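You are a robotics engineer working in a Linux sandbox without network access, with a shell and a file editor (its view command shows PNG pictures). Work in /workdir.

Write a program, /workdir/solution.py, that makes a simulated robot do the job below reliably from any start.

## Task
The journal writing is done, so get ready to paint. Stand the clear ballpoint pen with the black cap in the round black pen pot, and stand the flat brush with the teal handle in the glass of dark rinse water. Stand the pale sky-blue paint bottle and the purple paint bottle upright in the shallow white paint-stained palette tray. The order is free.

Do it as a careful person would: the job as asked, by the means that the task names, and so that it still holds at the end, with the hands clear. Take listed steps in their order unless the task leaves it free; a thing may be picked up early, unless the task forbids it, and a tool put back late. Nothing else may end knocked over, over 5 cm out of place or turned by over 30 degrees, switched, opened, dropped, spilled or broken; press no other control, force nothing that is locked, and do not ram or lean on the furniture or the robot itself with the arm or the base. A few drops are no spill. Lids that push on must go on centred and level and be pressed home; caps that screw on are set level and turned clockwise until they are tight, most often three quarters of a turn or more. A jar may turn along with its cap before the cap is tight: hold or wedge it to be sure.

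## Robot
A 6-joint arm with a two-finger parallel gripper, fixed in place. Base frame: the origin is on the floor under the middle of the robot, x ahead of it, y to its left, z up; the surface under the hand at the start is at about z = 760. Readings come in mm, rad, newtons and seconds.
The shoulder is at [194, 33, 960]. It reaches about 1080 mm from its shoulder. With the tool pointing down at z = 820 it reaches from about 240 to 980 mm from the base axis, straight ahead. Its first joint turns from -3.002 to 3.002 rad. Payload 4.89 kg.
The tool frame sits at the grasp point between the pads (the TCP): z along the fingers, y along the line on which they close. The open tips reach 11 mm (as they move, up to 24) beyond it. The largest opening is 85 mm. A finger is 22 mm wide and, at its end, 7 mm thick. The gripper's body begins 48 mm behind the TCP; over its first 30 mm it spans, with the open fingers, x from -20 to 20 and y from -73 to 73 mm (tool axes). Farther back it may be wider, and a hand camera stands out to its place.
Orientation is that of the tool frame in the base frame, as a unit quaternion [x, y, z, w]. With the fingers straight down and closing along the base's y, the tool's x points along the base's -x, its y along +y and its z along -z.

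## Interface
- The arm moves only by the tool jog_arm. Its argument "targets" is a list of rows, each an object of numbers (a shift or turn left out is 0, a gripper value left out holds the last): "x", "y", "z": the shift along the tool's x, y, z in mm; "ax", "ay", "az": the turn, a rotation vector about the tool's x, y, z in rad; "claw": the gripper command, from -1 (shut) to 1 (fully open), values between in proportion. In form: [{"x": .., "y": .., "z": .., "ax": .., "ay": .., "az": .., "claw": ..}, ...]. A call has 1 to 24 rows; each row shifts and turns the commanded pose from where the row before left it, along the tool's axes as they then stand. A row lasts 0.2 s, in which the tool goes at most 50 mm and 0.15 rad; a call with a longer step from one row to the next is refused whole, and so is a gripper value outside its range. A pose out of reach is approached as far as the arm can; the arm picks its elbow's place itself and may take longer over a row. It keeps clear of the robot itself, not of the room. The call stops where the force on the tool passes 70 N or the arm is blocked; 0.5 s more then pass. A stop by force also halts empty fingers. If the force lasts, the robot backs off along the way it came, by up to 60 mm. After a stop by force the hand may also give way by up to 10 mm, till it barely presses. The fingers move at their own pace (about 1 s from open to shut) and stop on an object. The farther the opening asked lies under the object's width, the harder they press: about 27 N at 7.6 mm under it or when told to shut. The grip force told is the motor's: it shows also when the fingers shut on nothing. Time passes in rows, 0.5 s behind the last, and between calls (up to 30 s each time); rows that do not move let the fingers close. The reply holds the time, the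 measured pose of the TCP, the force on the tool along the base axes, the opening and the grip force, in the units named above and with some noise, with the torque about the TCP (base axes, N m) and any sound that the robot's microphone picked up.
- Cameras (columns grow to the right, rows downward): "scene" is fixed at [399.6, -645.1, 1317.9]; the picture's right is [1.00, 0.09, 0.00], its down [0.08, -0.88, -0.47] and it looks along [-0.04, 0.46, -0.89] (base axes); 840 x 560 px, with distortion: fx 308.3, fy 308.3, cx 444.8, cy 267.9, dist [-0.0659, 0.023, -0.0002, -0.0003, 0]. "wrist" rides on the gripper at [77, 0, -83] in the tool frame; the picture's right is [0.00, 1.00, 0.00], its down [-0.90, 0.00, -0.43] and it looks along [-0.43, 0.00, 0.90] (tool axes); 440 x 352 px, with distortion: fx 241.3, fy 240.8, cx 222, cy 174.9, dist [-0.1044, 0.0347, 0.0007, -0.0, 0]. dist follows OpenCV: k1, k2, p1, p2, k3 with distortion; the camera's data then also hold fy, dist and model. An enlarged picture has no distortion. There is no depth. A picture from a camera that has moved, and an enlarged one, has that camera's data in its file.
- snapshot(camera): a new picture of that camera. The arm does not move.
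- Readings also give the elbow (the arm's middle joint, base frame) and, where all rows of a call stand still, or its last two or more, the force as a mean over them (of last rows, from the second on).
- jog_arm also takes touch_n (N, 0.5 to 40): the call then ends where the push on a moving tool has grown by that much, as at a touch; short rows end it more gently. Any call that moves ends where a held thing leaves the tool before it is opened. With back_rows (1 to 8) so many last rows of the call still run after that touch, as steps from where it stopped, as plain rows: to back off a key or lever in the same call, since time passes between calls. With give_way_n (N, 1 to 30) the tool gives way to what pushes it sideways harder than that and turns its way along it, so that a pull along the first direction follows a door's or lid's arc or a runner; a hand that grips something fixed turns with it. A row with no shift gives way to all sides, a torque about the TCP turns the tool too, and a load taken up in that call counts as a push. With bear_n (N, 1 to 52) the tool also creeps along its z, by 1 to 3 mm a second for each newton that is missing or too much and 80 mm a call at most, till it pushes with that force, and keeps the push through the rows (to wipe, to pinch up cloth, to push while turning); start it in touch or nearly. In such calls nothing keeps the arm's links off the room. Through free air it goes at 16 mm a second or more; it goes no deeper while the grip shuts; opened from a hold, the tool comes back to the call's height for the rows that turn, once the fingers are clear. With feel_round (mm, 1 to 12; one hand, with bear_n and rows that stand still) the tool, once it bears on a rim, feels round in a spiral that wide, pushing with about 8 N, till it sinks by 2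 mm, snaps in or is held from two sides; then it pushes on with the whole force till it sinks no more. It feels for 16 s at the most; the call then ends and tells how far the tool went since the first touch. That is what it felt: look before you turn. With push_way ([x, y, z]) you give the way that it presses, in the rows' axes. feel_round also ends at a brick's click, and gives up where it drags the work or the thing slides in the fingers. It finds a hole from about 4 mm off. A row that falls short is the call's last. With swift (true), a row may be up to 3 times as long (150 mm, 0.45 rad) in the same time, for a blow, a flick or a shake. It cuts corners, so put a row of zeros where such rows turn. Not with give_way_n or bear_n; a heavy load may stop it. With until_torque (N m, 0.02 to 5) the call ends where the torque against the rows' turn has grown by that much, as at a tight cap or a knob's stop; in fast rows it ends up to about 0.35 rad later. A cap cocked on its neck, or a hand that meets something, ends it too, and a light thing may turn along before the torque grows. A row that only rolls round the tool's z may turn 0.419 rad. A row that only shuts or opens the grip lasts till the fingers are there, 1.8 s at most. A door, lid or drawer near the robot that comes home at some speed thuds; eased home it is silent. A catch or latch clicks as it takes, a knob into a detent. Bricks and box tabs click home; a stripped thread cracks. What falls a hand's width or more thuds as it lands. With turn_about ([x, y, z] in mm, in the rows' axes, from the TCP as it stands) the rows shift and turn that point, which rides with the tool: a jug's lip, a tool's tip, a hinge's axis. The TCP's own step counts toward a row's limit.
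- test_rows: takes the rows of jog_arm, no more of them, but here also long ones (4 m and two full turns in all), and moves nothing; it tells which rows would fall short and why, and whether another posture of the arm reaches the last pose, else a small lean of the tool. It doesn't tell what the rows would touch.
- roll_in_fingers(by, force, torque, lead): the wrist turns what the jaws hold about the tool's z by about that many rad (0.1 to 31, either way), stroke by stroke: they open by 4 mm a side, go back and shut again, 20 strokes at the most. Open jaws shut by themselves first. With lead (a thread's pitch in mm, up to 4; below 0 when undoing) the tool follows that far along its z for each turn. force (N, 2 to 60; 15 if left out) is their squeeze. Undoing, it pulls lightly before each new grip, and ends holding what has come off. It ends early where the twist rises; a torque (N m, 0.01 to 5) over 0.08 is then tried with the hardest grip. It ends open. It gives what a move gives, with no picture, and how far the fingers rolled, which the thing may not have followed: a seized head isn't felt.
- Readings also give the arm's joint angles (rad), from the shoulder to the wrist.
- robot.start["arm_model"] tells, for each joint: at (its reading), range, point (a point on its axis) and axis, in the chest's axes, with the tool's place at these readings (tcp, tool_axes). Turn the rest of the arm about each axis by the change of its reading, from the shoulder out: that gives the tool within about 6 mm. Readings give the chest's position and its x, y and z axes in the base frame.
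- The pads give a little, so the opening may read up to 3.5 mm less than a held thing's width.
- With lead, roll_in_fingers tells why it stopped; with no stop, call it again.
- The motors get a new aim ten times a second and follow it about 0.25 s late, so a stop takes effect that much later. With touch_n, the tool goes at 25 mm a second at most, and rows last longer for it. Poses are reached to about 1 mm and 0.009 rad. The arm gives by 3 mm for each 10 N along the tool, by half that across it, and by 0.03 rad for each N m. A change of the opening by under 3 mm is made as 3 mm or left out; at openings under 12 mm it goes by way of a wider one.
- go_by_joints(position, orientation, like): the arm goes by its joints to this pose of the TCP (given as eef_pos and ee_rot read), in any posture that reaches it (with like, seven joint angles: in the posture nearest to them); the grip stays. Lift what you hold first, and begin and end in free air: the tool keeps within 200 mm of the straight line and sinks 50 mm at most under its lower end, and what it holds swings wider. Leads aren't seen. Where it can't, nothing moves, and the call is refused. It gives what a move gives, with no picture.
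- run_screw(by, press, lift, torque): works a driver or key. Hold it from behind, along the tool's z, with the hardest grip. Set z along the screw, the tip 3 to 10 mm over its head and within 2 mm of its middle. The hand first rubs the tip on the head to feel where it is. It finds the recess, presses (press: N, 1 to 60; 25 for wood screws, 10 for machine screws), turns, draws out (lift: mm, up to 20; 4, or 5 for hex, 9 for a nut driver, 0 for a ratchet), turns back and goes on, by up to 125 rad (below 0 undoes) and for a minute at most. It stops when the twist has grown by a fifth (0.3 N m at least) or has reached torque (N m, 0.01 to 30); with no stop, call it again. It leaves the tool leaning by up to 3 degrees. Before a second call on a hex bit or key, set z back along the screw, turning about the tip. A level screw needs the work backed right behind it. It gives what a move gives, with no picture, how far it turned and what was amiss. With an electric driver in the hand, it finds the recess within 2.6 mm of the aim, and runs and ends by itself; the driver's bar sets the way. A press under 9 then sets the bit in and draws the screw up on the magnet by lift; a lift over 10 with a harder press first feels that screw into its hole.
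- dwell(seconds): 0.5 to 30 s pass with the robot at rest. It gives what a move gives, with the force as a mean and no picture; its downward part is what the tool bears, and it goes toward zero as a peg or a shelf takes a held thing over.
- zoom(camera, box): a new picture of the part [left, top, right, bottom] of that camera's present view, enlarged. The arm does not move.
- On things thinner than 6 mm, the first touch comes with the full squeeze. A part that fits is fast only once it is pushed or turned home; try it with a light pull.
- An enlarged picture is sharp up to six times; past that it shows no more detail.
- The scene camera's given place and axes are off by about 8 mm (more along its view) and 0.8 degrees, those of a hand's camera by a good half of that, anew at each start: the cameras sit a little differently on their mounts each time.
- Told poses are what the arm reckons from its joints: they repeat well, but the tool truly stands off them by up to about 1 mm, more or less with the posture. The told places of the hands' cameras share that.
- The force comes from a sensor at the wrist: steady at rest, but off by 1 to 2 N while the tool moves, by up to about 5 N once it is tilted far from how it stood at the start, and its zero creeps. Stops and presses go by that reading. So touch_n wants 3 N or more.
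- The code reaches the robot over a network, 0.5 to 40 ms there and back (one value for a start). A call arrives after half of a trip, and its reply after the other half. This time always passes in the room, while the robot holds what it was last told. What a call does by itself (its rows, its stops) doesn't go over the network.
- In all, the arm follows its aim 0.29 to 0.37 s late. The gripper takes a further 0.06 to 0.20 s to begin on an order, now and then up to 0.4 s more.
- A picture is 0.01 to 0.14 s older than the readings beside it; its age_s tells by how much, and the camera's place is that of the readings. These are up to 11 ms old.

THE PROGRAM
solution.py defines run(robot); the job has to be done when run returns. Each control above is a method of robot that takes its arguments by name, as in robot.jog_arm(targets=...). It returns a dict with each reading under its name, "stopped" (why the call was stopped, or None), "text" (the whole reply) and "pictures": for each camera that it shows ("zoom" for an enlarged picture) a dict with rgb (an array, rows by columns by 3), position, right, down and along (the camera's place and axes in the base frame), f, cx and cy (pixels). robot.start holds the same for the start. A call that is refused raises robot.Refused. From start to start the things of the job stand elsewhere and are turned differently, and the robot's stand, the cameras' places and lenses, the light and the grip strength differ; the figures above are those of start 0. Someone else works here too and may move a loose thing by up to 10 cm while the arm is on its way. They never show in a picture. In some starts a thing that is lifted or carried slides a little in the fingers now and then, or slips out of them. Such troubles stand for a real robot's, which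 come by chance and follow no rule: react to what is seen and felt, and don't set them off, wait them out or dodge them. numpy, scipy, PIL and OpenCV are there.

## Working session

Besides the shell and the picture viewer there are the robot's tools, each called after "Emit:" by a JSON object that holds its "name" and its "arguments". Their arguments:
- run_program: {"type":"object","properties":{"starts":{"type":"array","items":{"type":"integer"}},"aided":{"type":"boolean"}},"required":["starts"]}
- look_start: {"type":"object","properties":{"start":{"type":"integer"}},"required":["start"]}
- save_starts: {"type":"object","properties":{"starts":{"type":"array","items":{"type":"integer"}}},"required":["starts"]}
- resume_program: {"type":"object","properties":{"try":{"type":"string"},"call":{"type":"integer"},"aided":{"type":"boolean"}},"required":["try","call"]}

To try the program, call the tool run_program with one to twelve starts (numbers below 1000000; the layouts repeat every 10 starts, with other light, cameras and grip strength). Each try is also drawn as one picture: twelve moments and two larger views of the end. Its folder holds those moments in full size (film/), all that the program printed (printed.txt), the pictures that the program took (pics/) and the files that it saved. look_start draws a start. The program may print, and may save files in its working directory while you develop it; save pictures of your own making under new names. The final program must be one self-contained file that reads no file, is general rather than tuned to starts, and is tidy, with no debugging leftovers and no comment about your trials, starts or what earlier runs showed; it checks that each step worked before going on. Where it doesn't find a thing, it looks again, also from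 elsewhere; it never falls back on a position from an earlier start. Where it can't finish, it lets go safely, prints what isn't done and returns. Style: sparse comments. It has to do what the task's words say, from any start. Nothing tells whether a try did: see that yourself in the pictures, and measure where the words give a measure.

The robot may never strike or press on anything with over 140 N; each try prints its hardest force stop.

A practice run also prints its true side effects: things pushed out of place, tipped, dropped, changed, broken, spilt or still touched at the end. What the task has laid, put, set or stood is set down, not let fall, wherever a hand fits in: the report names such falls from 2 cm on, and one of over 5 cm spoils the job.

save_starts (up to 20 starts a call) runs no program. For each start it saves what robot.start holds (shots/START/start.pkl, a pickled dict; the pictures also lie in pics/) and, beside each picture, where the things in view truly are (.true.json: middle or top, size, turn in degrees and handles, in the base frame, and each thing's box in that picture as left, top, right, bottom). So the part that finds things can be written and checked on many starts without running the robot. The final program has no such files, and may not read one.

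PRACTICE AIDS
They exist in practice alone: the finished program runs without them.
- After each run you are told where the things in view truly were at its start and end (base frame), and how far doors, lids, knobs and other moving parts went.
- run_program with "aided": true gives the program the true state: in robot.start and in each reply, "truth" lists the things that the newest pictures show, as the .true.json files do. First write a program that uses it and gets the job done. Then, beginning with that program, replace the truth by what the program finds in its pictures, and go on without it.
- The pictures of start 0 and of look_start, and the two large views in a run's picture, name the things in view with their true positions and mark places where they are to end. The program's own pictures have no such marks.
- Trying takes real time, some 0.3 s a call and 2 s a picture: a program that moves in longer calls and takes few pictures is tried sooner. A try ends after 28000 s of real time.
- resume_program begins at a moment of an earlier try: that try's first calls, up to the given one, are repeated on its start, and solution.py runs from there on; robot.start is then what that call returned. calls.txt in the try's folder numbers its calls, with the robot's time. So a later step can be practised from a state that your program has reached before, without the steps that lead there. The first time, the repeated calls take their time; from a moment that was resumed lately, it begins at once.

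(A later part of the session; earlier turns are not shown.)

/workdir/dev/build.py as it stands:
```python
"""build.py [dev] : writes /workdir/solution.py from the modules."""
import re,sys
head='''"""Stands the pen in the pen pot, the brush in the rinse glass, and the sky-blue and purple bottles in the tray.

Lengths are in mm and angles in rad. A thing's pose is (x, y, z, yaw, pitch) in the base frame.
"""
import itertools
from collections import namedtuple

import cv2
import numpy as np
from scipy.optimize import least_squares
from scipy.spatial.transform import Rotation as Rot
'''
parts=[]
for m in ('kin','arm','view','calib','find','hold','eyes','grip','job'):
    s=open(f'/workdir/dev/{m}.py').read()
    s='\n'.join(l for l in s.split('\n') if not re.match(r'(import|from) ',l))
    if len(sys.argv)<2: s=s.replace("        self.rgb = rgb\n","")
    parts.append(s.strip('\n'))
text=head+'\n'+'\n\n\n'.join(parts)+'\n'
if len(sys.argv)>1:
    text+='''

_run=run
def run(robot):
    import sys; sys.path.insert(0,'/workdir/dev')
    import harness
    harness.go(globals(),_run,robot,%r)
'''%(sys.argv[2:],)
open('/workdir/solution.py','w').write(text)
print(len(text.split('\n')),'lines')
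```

Emit:
{"name": "run_program", "arguments": {"starts": [350,351,352,353,354,355,356,357], "aided": true}}

```text
start 350: the program ran to its end; ended at 256 s after 190 calls; force stops 0; side effects: none; picture: runs/041_start350/film.png
truly, at the start (base frame, mm): ballpoint pen middle [363.0, -661.0, 768.0], turned -175.0 degrees; pen pot middle [161.0, -467.0, 809.0], turned -179.0 degrees; flat brush middle [14.0, -586.0, 765.0], turned 49.0 degrees; rinse glass middle [424.0, -341.0, 800.0], turned 29.0 degrees; paint bottle middle [867.0, -438.0, 807.0], turned 37.0 degrees; palette tray top [606.0, -57.0, 764.0], turned -112.0 degrees; paint bottle middle [869.0, -473.0, 807.0], turned -73.0 degrees; palette tray middle [606.0, -57.0, 769.0], turned -112.0 degrees
truly, at the end (base frame, mm): ballpoint pen middle [363.0, -661.0, 768.0], turned -175.0 degrees; pen pot middle [161.0, -467.0, 809.0], turned -179.0 degrees; flat brush middle [14.0, -586.0, 765.0], turned 49.0 degrees; rinse glass middle [424.0, -341.0, 800.0], turned 29.0 degrees; paint bottle middle [622.0, -23.0, 808.0], turned 63.0 degrees; palette tray top [606.0, -57.0, 764.0], turned -112.0 degrees; paint bottle middle [593.0, -93.0, 808.0], turned 58.0 degrees; blue paint flip lid middle [622.0, -23.0, 860.0], turned to -0.0 degrees (shut 0.0, open 150.0); purple paint flip lid middle [593.0, -92.0, 860.0], turned to -0.0 degrees (shut 0.0, open 150.0); paint bottle cap middle [622.0, -23.0, 849.0], turned 63.0 degrees; paint bottle cap middle [593.0, -93.0, 849.0], turned 58.0 degrees; palette tray middle [606.0, -57.0, 769.0], turned -112.0 degrees; pebble picture offcut middle [718.0, -202.0, 764.0], its own corners [[713.0, -180.0, 764.0], [700.0, -189.0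, 764.0], [723.0, -223.0, 763.0], [736.0, -214.0, 764.0]], 100% lying open; cream paper sheet middle [781.0, -198.0, 763.0], its own corners [[776.0, -102.0, 763.0], [687.0, -181.0, 763.0], [786.0, -293.0, 763.0], [876.0, -214.0, 763.0]], 100% lying open; night picture middle [788.0, -209.0, 764.0], its own corners [[798.0, -171.0, 764.0], [749.0, -205.0, 764.0], [777.0, -246.0, 764.0], [827.0, -212.0, 764.0]], 100% lying open; tree picture middle [805.0, -251.0, 765.0], its own corners [[872.0, -219.0, 764.0], [748.0, -203.0, 764.0], [738.0, -282.0, 763.0], [862.0, -299.0, 766.0]], 100% lying open
truly, parts that move: journal front pages turns from 0 (shut) to 183 (open) degrees: 180.8 at the start, 180.8 to 180.8 on the way, 180.8 at the end; blue paint flip lid turns from 0 (shut) to 150 (open) degrees: -0 at the start, -0 to 0.4 on the way, -0 at the end; pink clip jaw turns from 0 (shut) to 34 (open) degrees: 11.9 at the start, 11.9 to 11.9 on the way, 11.9 at the end; pink paint flip lid turns from 0 (shut) to 150 (open) degrees: -0 at the start, -0 to -0 on the way, -0 at the end; purple paint flip lid turns from 0 (shut) to 150 (open) degrees: -0 at the start, -0 to -0 on the way, -0 at the end; written journal page turns from 0 (shut) to 181 (open) degrees: -0 at the start, -0 to -0 on the way, -0 at the end
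drop blue 137
the blue slipped out of the fingers; looking for it
drop purple 56
the purple slipped out of the fingers; looking for it
Done: the pen, the brush and both bottles are in their places.

start 351: the program ran to its end; ended at 261 s after 192 calls; force stops 0; side effects: none; picture: runs/041_start351/film.png
truly, at the start (base frame, mm): ballpoint pen middle [327.0, -696.0, 768.0], turned -175.0 degrees; pen pot middle [45.0, -702.0, 809.0], turned -79.0 degrees; flat brush middle [148.0, -469.0, 765.0], turned -25.0 degrees; rinse glass middle [385.0, -358.0, 800.0], turned -10.0 degrees; paint bottle middle [832.0, -474.0, 807.0], turned 37.0 degrees; palette tray top [574.0, -59.0, 764.0], turned 139.0 degrees; paint bottle middle [833.0, -508.0, 807.0], turned -73.0 degrees; journal front pages middle [550.0, -578.0, 771.0], turned to 180.8 degrees (shut 0.0, open 183.0); pebble picture offcut middle [683.0, -237.0, 764.0], its own corners [[678.0, -216.0, 764.0], [665.0, -225.0, 764.0], [687.0, -258.0, 763.0], [700.0, -249.0, 764.0]], 100% lying open
truly, at the end (base frame, mm): ballpoint pen middle [327.0, -696.0, 768.0], turned -175.0 degrees; pen pot middle [45.0, -702.0, 809.0], turned -79.0 degrees; flat brush middle [148.0, -469.0, 765.0], turned -25.0 degrees; rinse glass middle [385.0, -358.0, 800.0], turned -10.0 degrees; paint bottle middle [602.0, -83.0, 808.0], turned 50.0 degrees; palette tray top [574.0, -59.0, 764.0], turned 139.0 degrees; paint bottle middle [545.0, -35.0, 808.0], turned -34.0 degrees; purple paint flip lid middle [545.0, -35.0, 860.0], turned to -0.0 degrees (shut 0.0, open 150.0); paint bottle cap middle [545.0, -35.0, 849.0], turned -34.0 degrees; blue paint flip lid middle [602.0, -83.0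, 860.0], turned to -0.0 degrees (shut 0.0, open 150.0); paint bottle cap middle [602.0, -83.0, 849.0], turned 50.0 degrees; palette tray middle [574.0, -59.0, 769.0], turned 139.0 degrees; pebble picture offcut middle [683.0, -237.0, 764.0], its own corners [[678.0, -216.0, 764.0], [665.0, -225.0, 764.0], [687.0, -258.0, 763.0], [700.0, -249.0, 764.0]], 100% lying open; cream paper sheet middle [746.0, -233.0, 763.0], its own corners [[741.0, -137.0, 763.0], [651.0, -216.0, 763.0], [750.0, -329.0, 763.0], [840.0, -249.0, 763.0]], 100% lying open; night picture middle [752.0, -244.0, 764.0], its own corners [[763.0, -206.0, 764.0], [714.0, -241.0, 764.0], [742.0, -282.0, 764.0], [791.0, -247.0, 764.0]], 100% lying open; tree picture middle [770.0, -286.0, 765.0], its own corners [[837.0, -255.0, 764.0], [713.0, -238.0, 764.0], [703.0, -318.0, 763.0], [826.0, -334.0, 766.0]], 100% lying open
truly, parts that move: journal front pages turns from 0 (shut) to 183 (open) degrees: 180.8 at the start, 180.8 to 180.8 on the way, 180.8 at the end; blue paint flip lid turns from 0 (shut) to 150 (open) degrees: -0 at the start, -0 to 0.2 on the way, -0 at the end; pink paint flip lid turns from 0 (shut) to 150 (open) degrees: -0 at the start, -0 to -0 on the way, -0 at the end; pink clip jaw turns from 0 (shut) to 34 (open) degrees: 11.9 at the start, 11.9 to 11.9 on the way, 11.9 at the end; purple paint flip lid turns from 0 (shut) to 150 (open) degrees: -0 at the start, -0 to 0.1 on the way, -0 at the end; written journal page turns from 0 (shut) to 181 (open) degrees: -0 at the start, -0 to -0 on the way, -0 at the end; heat tool switch slides from 0 (shut) to 12 (open) mm: 0 at the start, 0 to 0 on the way, 0 at the end
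drop blue 96
the blue slipped out of the fingers; looking for it
drop purple 49
the purple slipped out of the fingers; looking for it
Done: the pen, the brush and both bottles are in their places.

start 352: the program ran to its end; ended at 261 s after 200 calls; force stops 0; side effects: none; picture: runs/041_start352/film.png
truly, at the start (base frame, mm): ballpoint pen middle [724.0, -261.0, 768.0], turned -130.0 degrees; pen pot middle [455.0, -536.0, 809.0], turned 73.0 degrees; flat brush middle [494.0, -277.0, 765.0], turned -174.0 degrees; rinse glass middle [417.0, -156.0, 800.0], turned 93.0 degrees; paint bottle middle [923.0, 253.0, 807.0], turned 82.0 degrees; palette tray top [449.0, 186.0, 764.0], turned -106.0 degrees; paint bottle middle [949.0, 230.0, 807.0], turned -28.0 degrees; palette tray middle [449.0, 186.0, 769.0], turned -106.0 degrees; pebble picture offcut middle [650.0, 315.0, 764.0], its own corners [[632.0, 327.0, 764.0], [629.0, 311.0, 764.0], [668.0, 303.0, 763.0], [671.0, 319.0, 764.0]], 100% lying open; journal front pages middle [797.0, -21.0, 771.0], turned to 180.8 degrees (shut 0.0, open 183.0); cream paper sheet middle [692.0, 362.0, 763.0], its own corners [[621.0, 427.0, 763.0], [614.0, 307.0, 763.0], [763.0, 298.0, 763.0], [771.0, 418.0, 763.0]], 100% lying open; night picture middle [705.0, 359.0, 764.0], its own corners [[685.0, 393.0, 764.0], [675.0, 334.0, 764.0], [724.0, 325.0, 764.0], [735.0, 384.0, 764.0]], 100% lying open; tree picture middle [747.0, 342.0, 765.0], its own corners [[772.0, 411.0, 764.0], [673.0, 335.0, 764.0], [722.0, 272.0, 763.0], [821.0, 348.0, 766.0]], 100% lying open; pink clip jaw middle [871.0, 74.0, 783.0], turned to 11.9 degrees (shut 0.0, open 34.0); pink clip middle [873.0, 75.0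, 771.0], turned -136.0 degrees
truly, at the end (base frame, mm): ballpoint pen middle [724.0, -261.0, 768.0], turned -130.0 degrees; pen pot middle [455.0, -536.0, 809.0], turned 73.0 degrees; flat brush middle [494.0, -277.0, 765.0], turned -174.0 degrees; rinse glass middle [417.0, -156.0, 800.0], turned 93.0 degrees; paint bottle middle [459.0, 223.0, 808.0], turned 179.0 degrees; palette tray top [449.0, 186.0, 764.0], turned -106.0 degrees; paint bottle middle [439.0, 148.0, 808.0], turned 94.0 degrees; purple paint flip lid middle [438.0, 149.0, 860.0], turned to 0.0 degrees (shut 0.0, open 150.0); blue paint flip lid middle [459.0, 224.0, 860.0], turned to -0.0 degrees (shut 0.0, open 150.0); paint bottle cap middle [439.0, 148.0, 849.0], turned 94.0 degrees; paint bottle cap middle [459.0, 223.0, 849.0], turned 179.0 degrees; palette tray middle [449.0, 186.0, 769.0], turned -106.0 degrees; pebble picture offcut middle [650.0, 315.0, 764.0], its own corners [[632.0, 327.0, 764.0], [629.0, 311.0, 764.0], [668.0, 303.0, 763.0], [671.0, 319.0, 764.0]], 100% lying open; cream paper sheet middle [692.0, 362.0, 763.0], its own corners [[621.0, 427.0, 763.0], [614.0, 307.0, 763.0], [763.0, 298.0, 763.0], [771.0, 418.0, 763.0]], 100% lying open; night picture middle [705.0, 359.0, 764.0], its own corners [[685.0, 393.0, 764.0], [675.0, 334.0, 764.0], [724.0, 325.0, 764.0], [735.0, 384.0, 764.0]], 100% lying open; tree picture middle [747.0, 342.0, 765.0], its own corners [[772.0, 411.0, 764.0], [673.0, 335.0, 764.0], [722.0, 272.0, 763.0], [821.0, 348.0, 766.0]], 100% lying open
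truly, parts that move: journal front pages turns from 0 (shut) to 183 (open) degrees: 180.8 at the start, 180.8 to 180.8 on the way, 180.8 at the end; pink clip jaw turns from 0 (shut) to 34 (open) degrees: 11.9 at the start, 11.9 to 11.9 on the way, 11.9 at the end; blue paint flip lid turns from 0 (shut) to 150 (open) degrees: -0 at the start, -0 to 0.3 on the way, -0 at the end; purple paint flip lid turns from 0 (shut) to 150 (open) degrees: -0 at the start, -0 to 0.2 on the way, 0 at the end; pink paint flip lid turns from 0 (shut) to 150 (open) degrees: -0 at the start, -0 to -0 on the way, -0 at the end; written journal page turns from 0 (shut) to 181 (open) degrees: -0 at the start, -0 to -0 on the way, -0 at the end; stamp case lid turns from 0 (shut) to 175 (open) degrees: -0 at the start, -0 to -0 on the way, -0 at the end
drop blue 31
the blue slipped out of the fingers; looking for it
drop purple 32
the purple slipped out of the fingers; looking for it
Done: the pen, the brush and both bottles are in their places.

start 353: the program ran to its end; ended at 252 s after 209 calls; force stops 0; side effects: none; picture: runs/041_start353/film.png
truly, at the start (base frame, mm): ballpoint pen middle [674.0, -311.0, 768.0], turned -130.0 degrees; pen pot middle [538.0, -468.0, 811.0], turned 95.0 degrees; flat brush middle [337.0, -472.0, 765.0], turned 104.0 degrees; rinse glass middle [511.0, -118.0, 800.0], turned 75.0 degrees; paint bottle middle [873.0, 203.0, 807.0], turned 82.0 degrees; palette tray top [382.0, 81.0, 764.0], turned 80.0 degrees; paint bottle middle [898.0, 180.0, 807.0], turned -28.0 degrees; pebble picture offcut middle [600.0, 265.0, 764.0], its own corners [[582.0, 277.0, 764.0], [579.0, 261.0, 764.0], [618.0, 253.0, 763.0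], [621.0, 269.0, 764.0]], 100% lying open; cream paper sheet middle [642.0, 313.0, 763.0], its own corners [[571.0, 377.0, 763.0], [564.0, 257.0, 763.0], [713.0, 248.0, 763.0], [721.0, 368.0, 763.0]], 100% lying open; night picture middle [655.0, 309.0, 764.0], its own corners [[635.0, 343.0, 764.0], [625.0, 284.0, 764.0], [674.0, 276.0, 764.0], [685.0, 335.0, 764.0]], 100% lying open; tree picture middle [697.0, 292.0, 765.0], its own corners [[722.0, 362.0, 764.0], [623.0, 285.0, 764.0], [671.0, 222.0, 763.0], [770.0, 298.0, 766.0]], 100% lying open; lake picture middle [748.0, 296.0, 765.0], its own corners [[755.0, 353.0, 764.0], [692.0, 282.0, 764.0], [740.0, 239.0, 764.0], [804.0, 309.0, 764.0]], 100% lying open; grey paper scrap middle [753.0, 295.0, 764.0], its own corners [[721.0, 347.0, 764.0], [715.0, 247.0, 764.0], [785.0, 243.0, 764.0], [791.0, 343.0, 764.0]], 100% lying open; white paper sheet middle [778.0, 297.0, 763.0], its own corners [[735.0, 376.0, 763.0], [701.0, 251.0, 764.0], [821.0, 217.0, 763.0], [856.0, 343.0, 763.0]], 100% lying open; blue paint flip lid middle [873.0, 203.0, 859.0], turned to -0.0 degrees (shut 0.0, open 150.0); paint bottle cap middle [873.0, 203.0, 848.0], turned 82.0 degrees
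truly, at the end (base frame, mm): ballpoint pen middle [674.0, -311.0, 768.0], turned -130.0 degrees; pen pot middle [538.0, -468.0, 811.0], turned 95.0 degrees; flat brush middle [337.0, -472.0, 765.0], turned 104.0 degrees; rinse glass middle [511.0, -118.0, 800.0], turned 75.0 degrees; paint bottle middle [387.0, 119.0, 808.0], turned 47.0 degrees; palette tray top [382.0, 81.0, 764.0], turned 80.0 degrees; paint bottle middle [374.0, 44.0, 808.0], turned -89.0 degrees; purple paint flip lid middle [375.0, 43.0, 860.0], turned to -0.0 degrees (shut 0.0, open 150.0); paint bottle cap middle [374.0, 44.0, 849.0], turned -89.0 degrees; blue paint flip lid middle [388.0, 119.0, 860.0], turned to -0.0 degrees (shut 0.0, open 150.0); paint bottle cap middle [387.0, 119.0, 849.0], turned 47.0 degrees; palette tray middle [382.0, 81.0, 769.0], turned 80.0 degrees; pebble picture offcut middle [600.0, 265.0, 764.0], its own corners [[582.0, 277.0, 764.0], [579.0, 261.0, 764.0], [618.0, 253.0, 763.0], [621.0, 269.0, 764.0]], 100% lying open; journal front pages middle [748.0, -70.0, 771.0], turned to 180.8 degrees (shut 0.0, open 183.0); cream paper sheet middle [642.0, 313.0, 763.0], its own corners [[571.0, 377.0, 763.0], [564.0, 257.0, 763.0], [713.0, 248.0, 763.0], [721.0, 368.0, 763.0]], 100% lying open; night picture middle [655.0, 309.0, 764.0], its own corners [[635.0, 343.0, 764.0], [625.0, 284.0, 764.0], [674.0, 276.0, 764.0], [685.0, 335.0, 764.0]], 100% lying open
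truly, parts that move: blue paint flip lid turns from 0 (shut) to 150 (open) degrees: -0 at the start, -0 to 0.3 on the way, -0 at the end; journal front pages turns from 0 (shut) to 183 (open) degrees: 180.8 at the start, 180.8 to 180.8 on the way, 180.8 at the end; pink clip jaw turns from 0 (shut) to 34 (open) degrees: 11.9 at the start, 11.9 to 11.9 on the way, 11.9 at the end; purple paint flip lid turns from 0 (shut) to 150 (open) degrees: -0 at the start, -0 to 0.2 on the way, -0 at the end; pink paint flip lid turns from 0 (shut) to 150 (open) degrees: -0 at the start, -0 to -0 on the way, -0 at the end; written journal page turns from 0 (shut) to 181 (open) degrees: -0 at the start, -0 to -0 on the way, -0 at the end; blank journal page turns from 0 (shut) to 181 (open) degrees: -0 at the start, -0 to -0 on the way, -0 at the end
drop blue 49
the blue slipped out of the fingers; looking for it
drop purple 44
the purple slipped out of the fingers; looking for it
Done: the pen, the brush and both bottles are in their places.

start 354: the program ran to its end; ended at 389 s after 260 calls; force stops 0; side effects: none; picture: runs/041_start354/film.png
truly, at the start (base frame, mm): ballpoint pen middle [363.0, -661.0, 768.0], turned -175.0 degrees; pen pot middle [87.0, -699.0, 809.0], turned 104.0 degrees; flat brush middle [81.0, -558.0, 765.0], turned 49.0 degrees; rinse glass middle [270.0, -349.0, 800.0], turned 21.0 degrees; paint bottle middle [867.0, -438.0, 807.0], turned 37.0 degrees; palette tray top [625.0, -34.0, 764.0], turned -84.0 degrees; paint bottle middle [869.0, -473.0, 807.0], turned -73.0 degrees
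truly, at the end (base frame, mm): ballpoint pen middle [363.0, -661.0, 768.0], turned -175.0 degrees; pen pot middle [87.0, -699.0, 809.0], turned 104.0 degrees; flat brush middle [81.0, -558.0, 765.0], turned 49.0 degrees; rinse glass middle [270.0, -349.0, 800.0], turned 21.0 degrees; paint bottle middle [629.0, -70.0, 808.0], turned -51.0 degrees; palette tray top [625.0, -34.0, 764.0], turned -84.0 degrees; paint bottle middle [621.0, 4.0, 808.0], turned -137.0 degrees; blue paint flip lid middle [629.0, -70.0, 860.0], turned to -0.0 degrees (shut 0.0, open 150.0); purple paint flip lid middle [621.0, 3.0, 860.0], turned to -0.0 degrees (shut 0.0, open 150.0); paint bottle cap middle [629.0, -70.0, 849.0], turned -51.0 degrees; paint bottle cap middle [621.0, 4.0, 849.0], turned -137.0 degrees; palette tray middle [625.0, -34.0, 769.0], turned -84.0 degrees; pebble picture offcut middle [718.0, -202.0, 764.0], its own corners [[713.0, -180.0, 764.0], [700.0, -189.0, 764.0], [723.0, -223.0, 763.0], [736.0, -214.0, 764.0]], 100% lying open; cream paper sheet middle [781.0, -198.0, 763.0], its own corners [[776.0, -102.0, 763.0], [687.0, -181.0, 763.0], [786.0, -293.0, 763.0], [876.0, -214.0, 763.0]], 100% lying open; night picture middle [788.0, -209.0, 764.0], its own corners [[798.0, -171.0, 764.0], [749.0, -205.0, 764.0], [777.0, -246.0, 764.0], [827.0, -212.0, 764.0]], 100% lying open; tree picture middle [805.0, -251.0, 765.0], its own corners [[872.0, -219.0, 764.0], [748.0, -203.0, 764.0], [738.0, -282.0, 763.0], [862.0, -299.0, 766.0]], 100% lying open
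truly, parts that move: journal front pages turns from 0 (shut) to 183 (open) degrees: 180.8 at the start, 180.8 to 180.8 on the way, 180.8 at the end; blue paint flip lid turns from 0 (shut) to 150 (open) degrees: -0 at the start, -0 to 0.1 on the way, -0 at the end; pink clip jaw turns from 0 (shut) to 34 (open) degrees: 11.9 at the start, 11.9 to 11.9 on the way, 11.9 at the end; pink paint flip lid turns from 0 (shut) to 150 (open) degrees: -0 at the start, -0 to -0 on the way, -0 at the end; purple paint flip lid turns from 0 (shut) to 150 (open) degrees: -0 at the start, -0 to -0 on the way, -0 at the end; written journal page turns from 0 (shut) to 181 (open) degrees: -0 at the start, -0 to -0 on the way, -0 at the end
drop blue 106
the blue slipped out of the fingers; looking for it
drop purple 141
the purple slipped out of the fingers; looking for it
Done: the pen, the brush and both bottles are in their places.

start 355: the program ran to its end; ended at 373 s after 258 calls; force stops 0; side effects: none; picture: runs/041_start355/film.png
truly, at the start (base frame, mm): ballpoint pen middle [674.0, -211.0, 768.0], turned -130.0 degrees; pen pot middle [368.0, -457.0, 809.0], turned 174.0 degrees; flat brush middle [391.0, -219.0, 765.0], turned -127.0 degrees; rinse glass middle [490.0, 86.0, 800.0], turned -87.0 degrees; paint bottle middle [873.0, 303.0, 807.0], turned 82.0 degrees; palette tray top [434.0, 318.0, 764.0], turned -82.0 degrees; paint bottle middle [899.0, 280.0, 807.0], turned -28.0 degrees
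truly, at the end (base frame, mm): ballpoint pen middle [674.0, -211.0, 768.0], turned -130.0 degrees; pen pot middle [368.0, -457.0, 809.0], turned 174.0 degrees; rinse glass middle [490.0, 86.0, 800.0], turned -87.0 degrees; paint bottle middle [429.0, 357.0, 808.0], turned 38.0 degrees; palette tray top [434.0, 318.0, 764.0], turned -82.0 degrees; paint bottle middle [439.0, 282.0, 808.0], turned -176.0 degrees; purple paint flip lid middle [439.0, 281.0, 860.0], turned to -0.0 degrees (shut 0.0, open 150.0); blue paint flip lid middle [429.0, 357.0, 860.0], turned to -0.0 degrees (shut 0.0, open 150.0); paint bottle cap middle [429.0, 357.0, 849.0], turned 38.0 degrees; palette tray middle [434.0, 318.0, 769.0], turned -82.0 degrees; pebble picture offcut middle [600.0, 365.0, 764.0], its own corners [[582.0, 376.0, 764.0], [579.0, 361.0, 764.0], [619.0, 354.0, 763.0], [621.0, 369.0, 764.0]], 100% lying open; cream paper sheet middle [641.0, 413.0, 763.0], its own corners [[570.0, 476.0, 763.0], [564.0, 357.0, 763.0], [713.0, 349.0, 763.0], [719.0, 469.0, 763.0]], 100% lying open; night picture middle [654.0, 410.0, 764.0], its own corners [[634.0, 444.0, 764.0], [624.0, 385.0, 764.0], [674.0, 377.0, 764.0], [683.0, 436.0, 764.0]], 100% lying open; tree picture middle [696.0, 393.0, 765.0], its own corners [[720.0, 464.0, 764.0], [622.0, 385.0, 764.0], [673.0, 323.0, 763.0], [770.0, 401.0, 766.0]], 100% lying open; lake picture middle [747.0, 399.0, 765.0], its own corners [[759.0, 456.0, 764.0], [690.0, 390.0, 764.0], [735.0, 343.0, 764.0], [804.0, 409.0, 764.0]], 100% lying open; grey paper scrap middle [750.0, 395.0, 764.0], its own corners [[716.0, 446.0, 764.0], [714.0, 346.0, 764.0], [784.0, 345.0, 764.0], [786.0, 445.0, 763.0]], 100% lying open
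truly, parts that move: journal front pages turns from 0 (shut) to 183 (open) degrees: 180.8 at the start, 180.8 to 180.8 on the way, 180.8 at the end; written journal page turns from 0 (shut) to 181 (open) degrees: -0 at the start, -0 to -0 on the way, -0 at the end; blue paint flip lid turns from 0 (shut) to 150 (open) degrees: -0 at the start, -0 to 0.1 on the way, -0 at the end; pink paint flip lid turns from 0 (shut) to 150 (open) degrees: -0 at the start, -0 to -0 on the way, -0 at the end; purple paint flip lid turns from 0 (shut) to 150 (open) degrees: -0 at the start, -0 to -0 on the way, -0 at the end; pink clip jaw turns from 0 (shut) to 34 (open) degrees: 11.9 at the start, 11.9 to 11.9 on the way, 11.9 at the end; stamp case lid turns from 0 (shut) to 175 (open) degrees: -0 at the start, -0 to -0 on the way, -0 at the end; heat tool switch slides from 0 (shut) to 12 (open) mm: 0 at the start, 0 to 0 on the way, 0 at the end
drop blue 93
the blue slipped out of the fingers; looking for it
drop purple 90
the purple slipped out of the fingers; looking for it
the purple slipped out of the fingers; looking for it
Done: the pen, the brush and both bottles are in their places.

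start 356: the program ran to its end; ended at 325 s after 244 calls; force stops 0; side effects: none; picture: runs/041_start356/film.png
truly, at the start (base frame, mm): ballpoint pen middle [674.0, -261.0, 768.0], turned -130.0 degrees; pen pot middle [439.0, -506.0, 809.0], turned 111.0 degrees; flat brush middle [559.0, -395.0, 765.0], turned 92.0 degrees; rinse glass middle [540.0, -70.0, 800.0], turned 61.0 degrees; paint bottle middle [873.0, 253.0, 807.0], turned 82.0 degrees; palette tray top [382.0, -22.0, 764.0], turned -86.0 degrees; paint bottle middle [899.0, 230.0, 807.0], turned -28.0 degrees; pebble picture offcut middle [600.0, 315.0, 764.0], its own corners [[582.0, 327.0, 764.0], [579.0, 311.0, 764.0], [618.0, 303.0, 763.0], [621.0, 319.0, 764.0]], 100% lying open; cream paper sheet middle [642.0, 362.0, 763.0], its own corners [[571.0, 427.0, 763.0], [564.0, 307.0, 763.0], [713.0, 298.0, 763.0], [721.0, 418.0, 763.0]], 100% lying open; night picture middle [655.0, 359.0, 764.0], its own corners [[635.0, 393.0, 764.0], [625.0, 334.0, 764.0], [674.0, 325.0, 764.0], [685.0, 384.0, 764.0]], 100% lying open; tree picture middle [697.0, 342.0, 765.0], its own corners [[722.0, 411.0, 764.0], [623.0, 335.0, 764.0], [672.0, 272.0, 763.0], [771.0, 348.0, 766.0]], 100% lying open; lake picture middle [748.0, 346.0, 765.0], its own corners [[755.0, 403.0, 764.0], [692.0, 332.0, 764.0], [740.0, 289.0, 764.0], [804.0, 359.0, 764.0]], 100% lying open; grey paper scrap middle [753.0, 345.0, 764.0], its own corners [[721.0, 396.0, 764.0], [715.0, 297.0, 764.0], [785.0, 293.0, 764.0], [791.0, 392.0, 764.0]], 100% lying open; blue paint flip lid middle [873.0, 253.0, 859.0], turned to -0.0 degrees (shut 0.0, open 150.0); white paper sheet middle [778.0, 347.0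, 763.0], its own corners [[736.0, 426.0, 763.0], [701.0, 301.0, 764.0], [821.0, 267.0, 763.0], [856.0, 392.0, 763.0]], 100% lying open; paint bottle cap middle [873.0, 253.0, 848.0], turned 82.0 degrees
truly, at the end (base frame, mm): ballpoint pen middle [674.0, -261.0, 768.0], turned -130.0 degrees; pen pot middle [439.0, -506.0, 809.0], turned 111.0 degrees; flat brush middle [559.0, -395.0, 765.0], turned 92.0 degrees; rinse glass middle [540.0, -70.0, 800.0], turned 61.0 degrees; paint bottle middle [383.0, -61.0, 808.0], turned 67.0 degrees; palette tray top [382.0, -22.0, 764.0], turned -86.0 degrees; paint bottle middle [379.0, 15.0, 808.0], turned -102.0 degrees; blue paint flip lid middle [384.0, -61.0, 860.0], turned to -0.0 degrees (shut 0.0, open 150.0); purple paint flip lid middle [379.0, 15.0, 860.0], turned to -0.0 degrees (shut 0.0, open 150.0); paint bottle cap middle [383.0, -61.0, 849.0], turned 67.0 degrees; paint bottle cap middle [379.0, 15.0, 849.0], turned -102.0 degrees; palette tray middle [382.0, -22.0, 769.0], turned -86.0 degrees; journal front pages middle [747.0, -21.0, 771.0], turned to 180.8 degrees (shut 0.0, open 183.0); pen cap middle [631.0, -315.0, 769.0], turned -130.0 degrees
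truly, parts that move: blue paint flip lid turns from 0 (shut) to 150 (open) degrees: -0 at the start, -0 to 0.3 on the way, -0 at the end; journal front pages turns from 0 (shut) to 183 (open) degrees: 180.8 at the start, 180.8 to 180.8 on the way, 180.8 at the end; purple paint flip lid turns from 0 (shut) to 150 (open) degrees: -0 at the start, -0 to 0.2 on the way, -0 at the end; pink paint flip lid turns from 0 (shut) to 150 (open) degrees: -0 at the start, -0 to -0 on the way, -0 at the end; pink clip jaw turns from 0 (shut) to 34 (open) degrees: 11.9 at the start, 11.9 to 11.9 on the way, 11.9 at the end; written journal page turns from 0 (shut) to 181 (open) degrees: -0 at the start, -0 to -0 on the way, -0 at the end; stamp case lid turns from 0 (shut) to 175 (open) degrees: -0 at the start, -0 to -0 on the way, -0 at the end; heat tool switch slides from 0 (shut) to 12 (open) mm: 0 at the start, 0 to 0 on the way, 0 at the end
drop blue 38
the blue slipped out of the fingers; looking for it
drop purple 100
the purple slipped out of the fingers; looking for it
Done: the pen, the brush and both bottles are in their places.

start 357: the program ran to its end; ended at 324 s after 242 calls; force stops 0; side effects: none; picture: runs/041_start357/film.png
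truly, at the start (base frame, mm): ballpoint pen middle [624.0, -261.0, 768.0], turned -130.0 degrees; pen pot middle [384.0, -568.0, 809.0], turned -1.0 degrees; flat brush middle [298.0, -370.0, 765.0], turned -75.0 degrees; rinse glass middle [348.0, -79.0, 800.0], turned 60.0 degrees; paint bottle middle [823.0, 253.0, 807.0], turned 82.0 degrees; palette tray top [386.0, 229.0, 764.0], turned -82.0 degrees; paint bottle middle [849.0, 230.0, 807.0], turned -28.0 degrees; pebble picture offcut middle [550.0, 315.0, 764.0], its own corners [[532.0, 327.0, 764.0], [529.0, 311.0, 764.0], [568.0, 303.0, 763.0], [571.0, 319.0, 764.0]], 100% lying open; cream paper sheet middle [592.0, 362.0, 763.0], its own corners [[521.0, 427.0, 763.0], [514.0, 307.0, 763.0], [663.0, 298.0, 763.0], [671.0, 418.0, 763.0]], 100% lying open; night picture middle [605.0, 359.0, 764.0], its own corners [[585.0, 393.0, 764.0], [575.0, 334.0, 764.0], [624.0, 325.0, 764.0], [635.0, 384.0, 764.0]], 100% lying open; tree picture middle [647.0, 342.0, 765.0], its own corners [[672.0, 411.0, 764.0], [573.0, 335.0, 764.0], [622.0, 272.0, 763.0], [721.0, 348.0, 766.0]], 100% lying open; lake picture middle [698.0, 346.0, 765.0], its own corners [[705.0, 403.0, 764.0], [642.0, 332.0, 764.0], [690.0, 289.0, 764.0], [754.0, 359.0, 764.0]], 100% lying open; grey paper scrap middle [703.0, 345.0, 764.0], its own corners [[671.0, 396.0, 764.0], [665.0, 297.0, 764.0], [735.0, 293.0, 764.0], [741.0, 393.0, 764.0]], 100% lying open; palette tray middle [386.0, 229.0, 769.0], turned -82.0 degrees; blue paint flip lid middle [823.0, 253.0, 859.0], turned to -0.0 degrees (shut 0.0, open 150.0); white paper sheet middle [728.0, 347.0, 763.0], its own corners [[686.0, 426.0, 763.0], [651.0, 301.0, 764.0], [771.0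, 267.0, 763.0], [806.0, 392.0, 763.0]], 100% lying open
truly, at the end (base frame, mm): ballpoint pen middle [624.0, -261.0, 768.0], turned -130.0 degrees; pen pot middle [384.0, -568.0, 809.0], turned -1.0 degrees; flat brush middle [298.0, -370.0, 765.0], turned -75.0 degrees; rinse glass middle [348.0, -79.0, 800.0], turned 60.0 degrees; paint bottle middle [382.0, 270.0, 808.0], turned -9.0 degrees; palette tray top [386.0, 229.0, 764.0], turned -82.0 degrees; paint bottle middle [390.0, 191.0, 808.0], turned -30.0 degrees; purple paint flip lid middle [391.0, 191.0, 860.0], turned to 0.0 degrees (shut 0.0, open 150.0); paint bottle cap middle [390.0, 191.0, 849.0], turned -30.0 degrees; blue paint flip lid middle [382.0, 269.0, 860.0], turned to -0.0 degrees (shut 0.0, open 150.0); paint bottle cap middle [382.0, 270.0, 849.0], turned -9.0 degrees; palette tray middle [386.0, 229.0, 769.0], turned -82.0 degrees; pebble picture offcut middle [550.0, 315.0, 764.0], its own corners [[532.0, 327.0, 764.0], [529.0, 311.0, 764.0], [568.0, 303.0, 763.0], [571.0, 319.0, 764.0]], 100% lying open; cream paper sheet middle [592.0, 362.0, 763.0], its own corners [[521.0, 427.0, 763.0], [514.0, 307.0, 763.0], [663.0, 298.0, 763.0], [671.0, 418.0, 763.0]], 100% lying open; night picture middle [605.0, 359.0, 764.0], its own corners [[585.0, 393.0, 764.0], [575.0, 334.0, 764.0], [624.0, 325.0, 764.0], [635.0, 384.0, 764.0]], 100% lying open; tree picture middle [647.0, 342.0, 765.0], its own corners [[672.0, 411.0, 764.0], [573.0, 335.0, 764.0], [622.0, 272.0, 763.0], [721.0, 348.0, 766.0]], 100% lying open
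truly, parts that move: blue paint flip lid turns from 0 (shut) to 150 (open) degrees: -0 at the start, -0 to 0.3 on the way, -0 at the end; journal front pages turns from 0 (shut) to 183 (open) degrees: 180.8 at the start, 180.8 to 180.8 on the way, 180.8 at the end; written journal page turns from 0 (shut) to 181 (open) degrees: -0 at the start, -0 to -0 on the way, -0 at the end; pink clip jaw turns from 0 (shut) to 34 (open) degrees: 11.9 at the start, 11.9 to 11.9 on the way, 11.9 at the end; purple paint flip lid turns from 0 (shut) to 150 (open) degrees: -0 at the start, -0 to 0.3 on the way, 0 at the end; pink paint flip lid turns from 0 (shut) to 150 (open) degrees: -0 at the start, -0 to -0 on the way, -0 at the end; stamp case lid turns from 0 (shut) to 175 (open) degrees: -0 at the start, -0 to -0 on the way, -0 at the end; heat tool switch slides from 0 (shut) to 12 (open) mm: 0 at the start, 0 to 0 on the way, 0 at the end
drop blue 91
the blue slipped out of the fingers; looking for it
drop purple 29
the purple slipped out of the fingers; looking for it
Done: the pen, the brush and both bottles are in their places.
```

```bash
cd /workdir/dev; ls; python build.py; wc -l /workdir/solution.py; awk 'length>128 {print FILENAME": "FNR": "length}' /workdir/solution.py
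```

```text
__pycache__
aided.py
arm.py
arm_old.py
arm_v2.py
build.py
calib.py
cast.py
collect.py
cv.py
data.py
devrun.py
ev.py
ev2.py
ev3.py
eyes.py
find.py
find_v2.py
grip.py
harness.py
hd.py
hd2.py
he.py
held.pkl
held2.pkl
hold.py
ht.py
ht2.py
job.py
job_v2.py
kin.py
lean_ev.py
lp.py
mast.pkl
mc.py
mc2.py
mont.py
mounts.pkl
ov.py
p_drop.py
p_drop2.py
p_drop3.py
p_held.py
p_scatter.py
pen_fit.py
pen_opt.py
pen_tune.py
pv.py
pv2.py
rv.py
simple.py
v3
vd.py
view.py
wb.py
1318 lines
1317 /workdir/solution.py
/workdir/solution.py: 114: 130
/workdir/solution.py: 1197: 132
```

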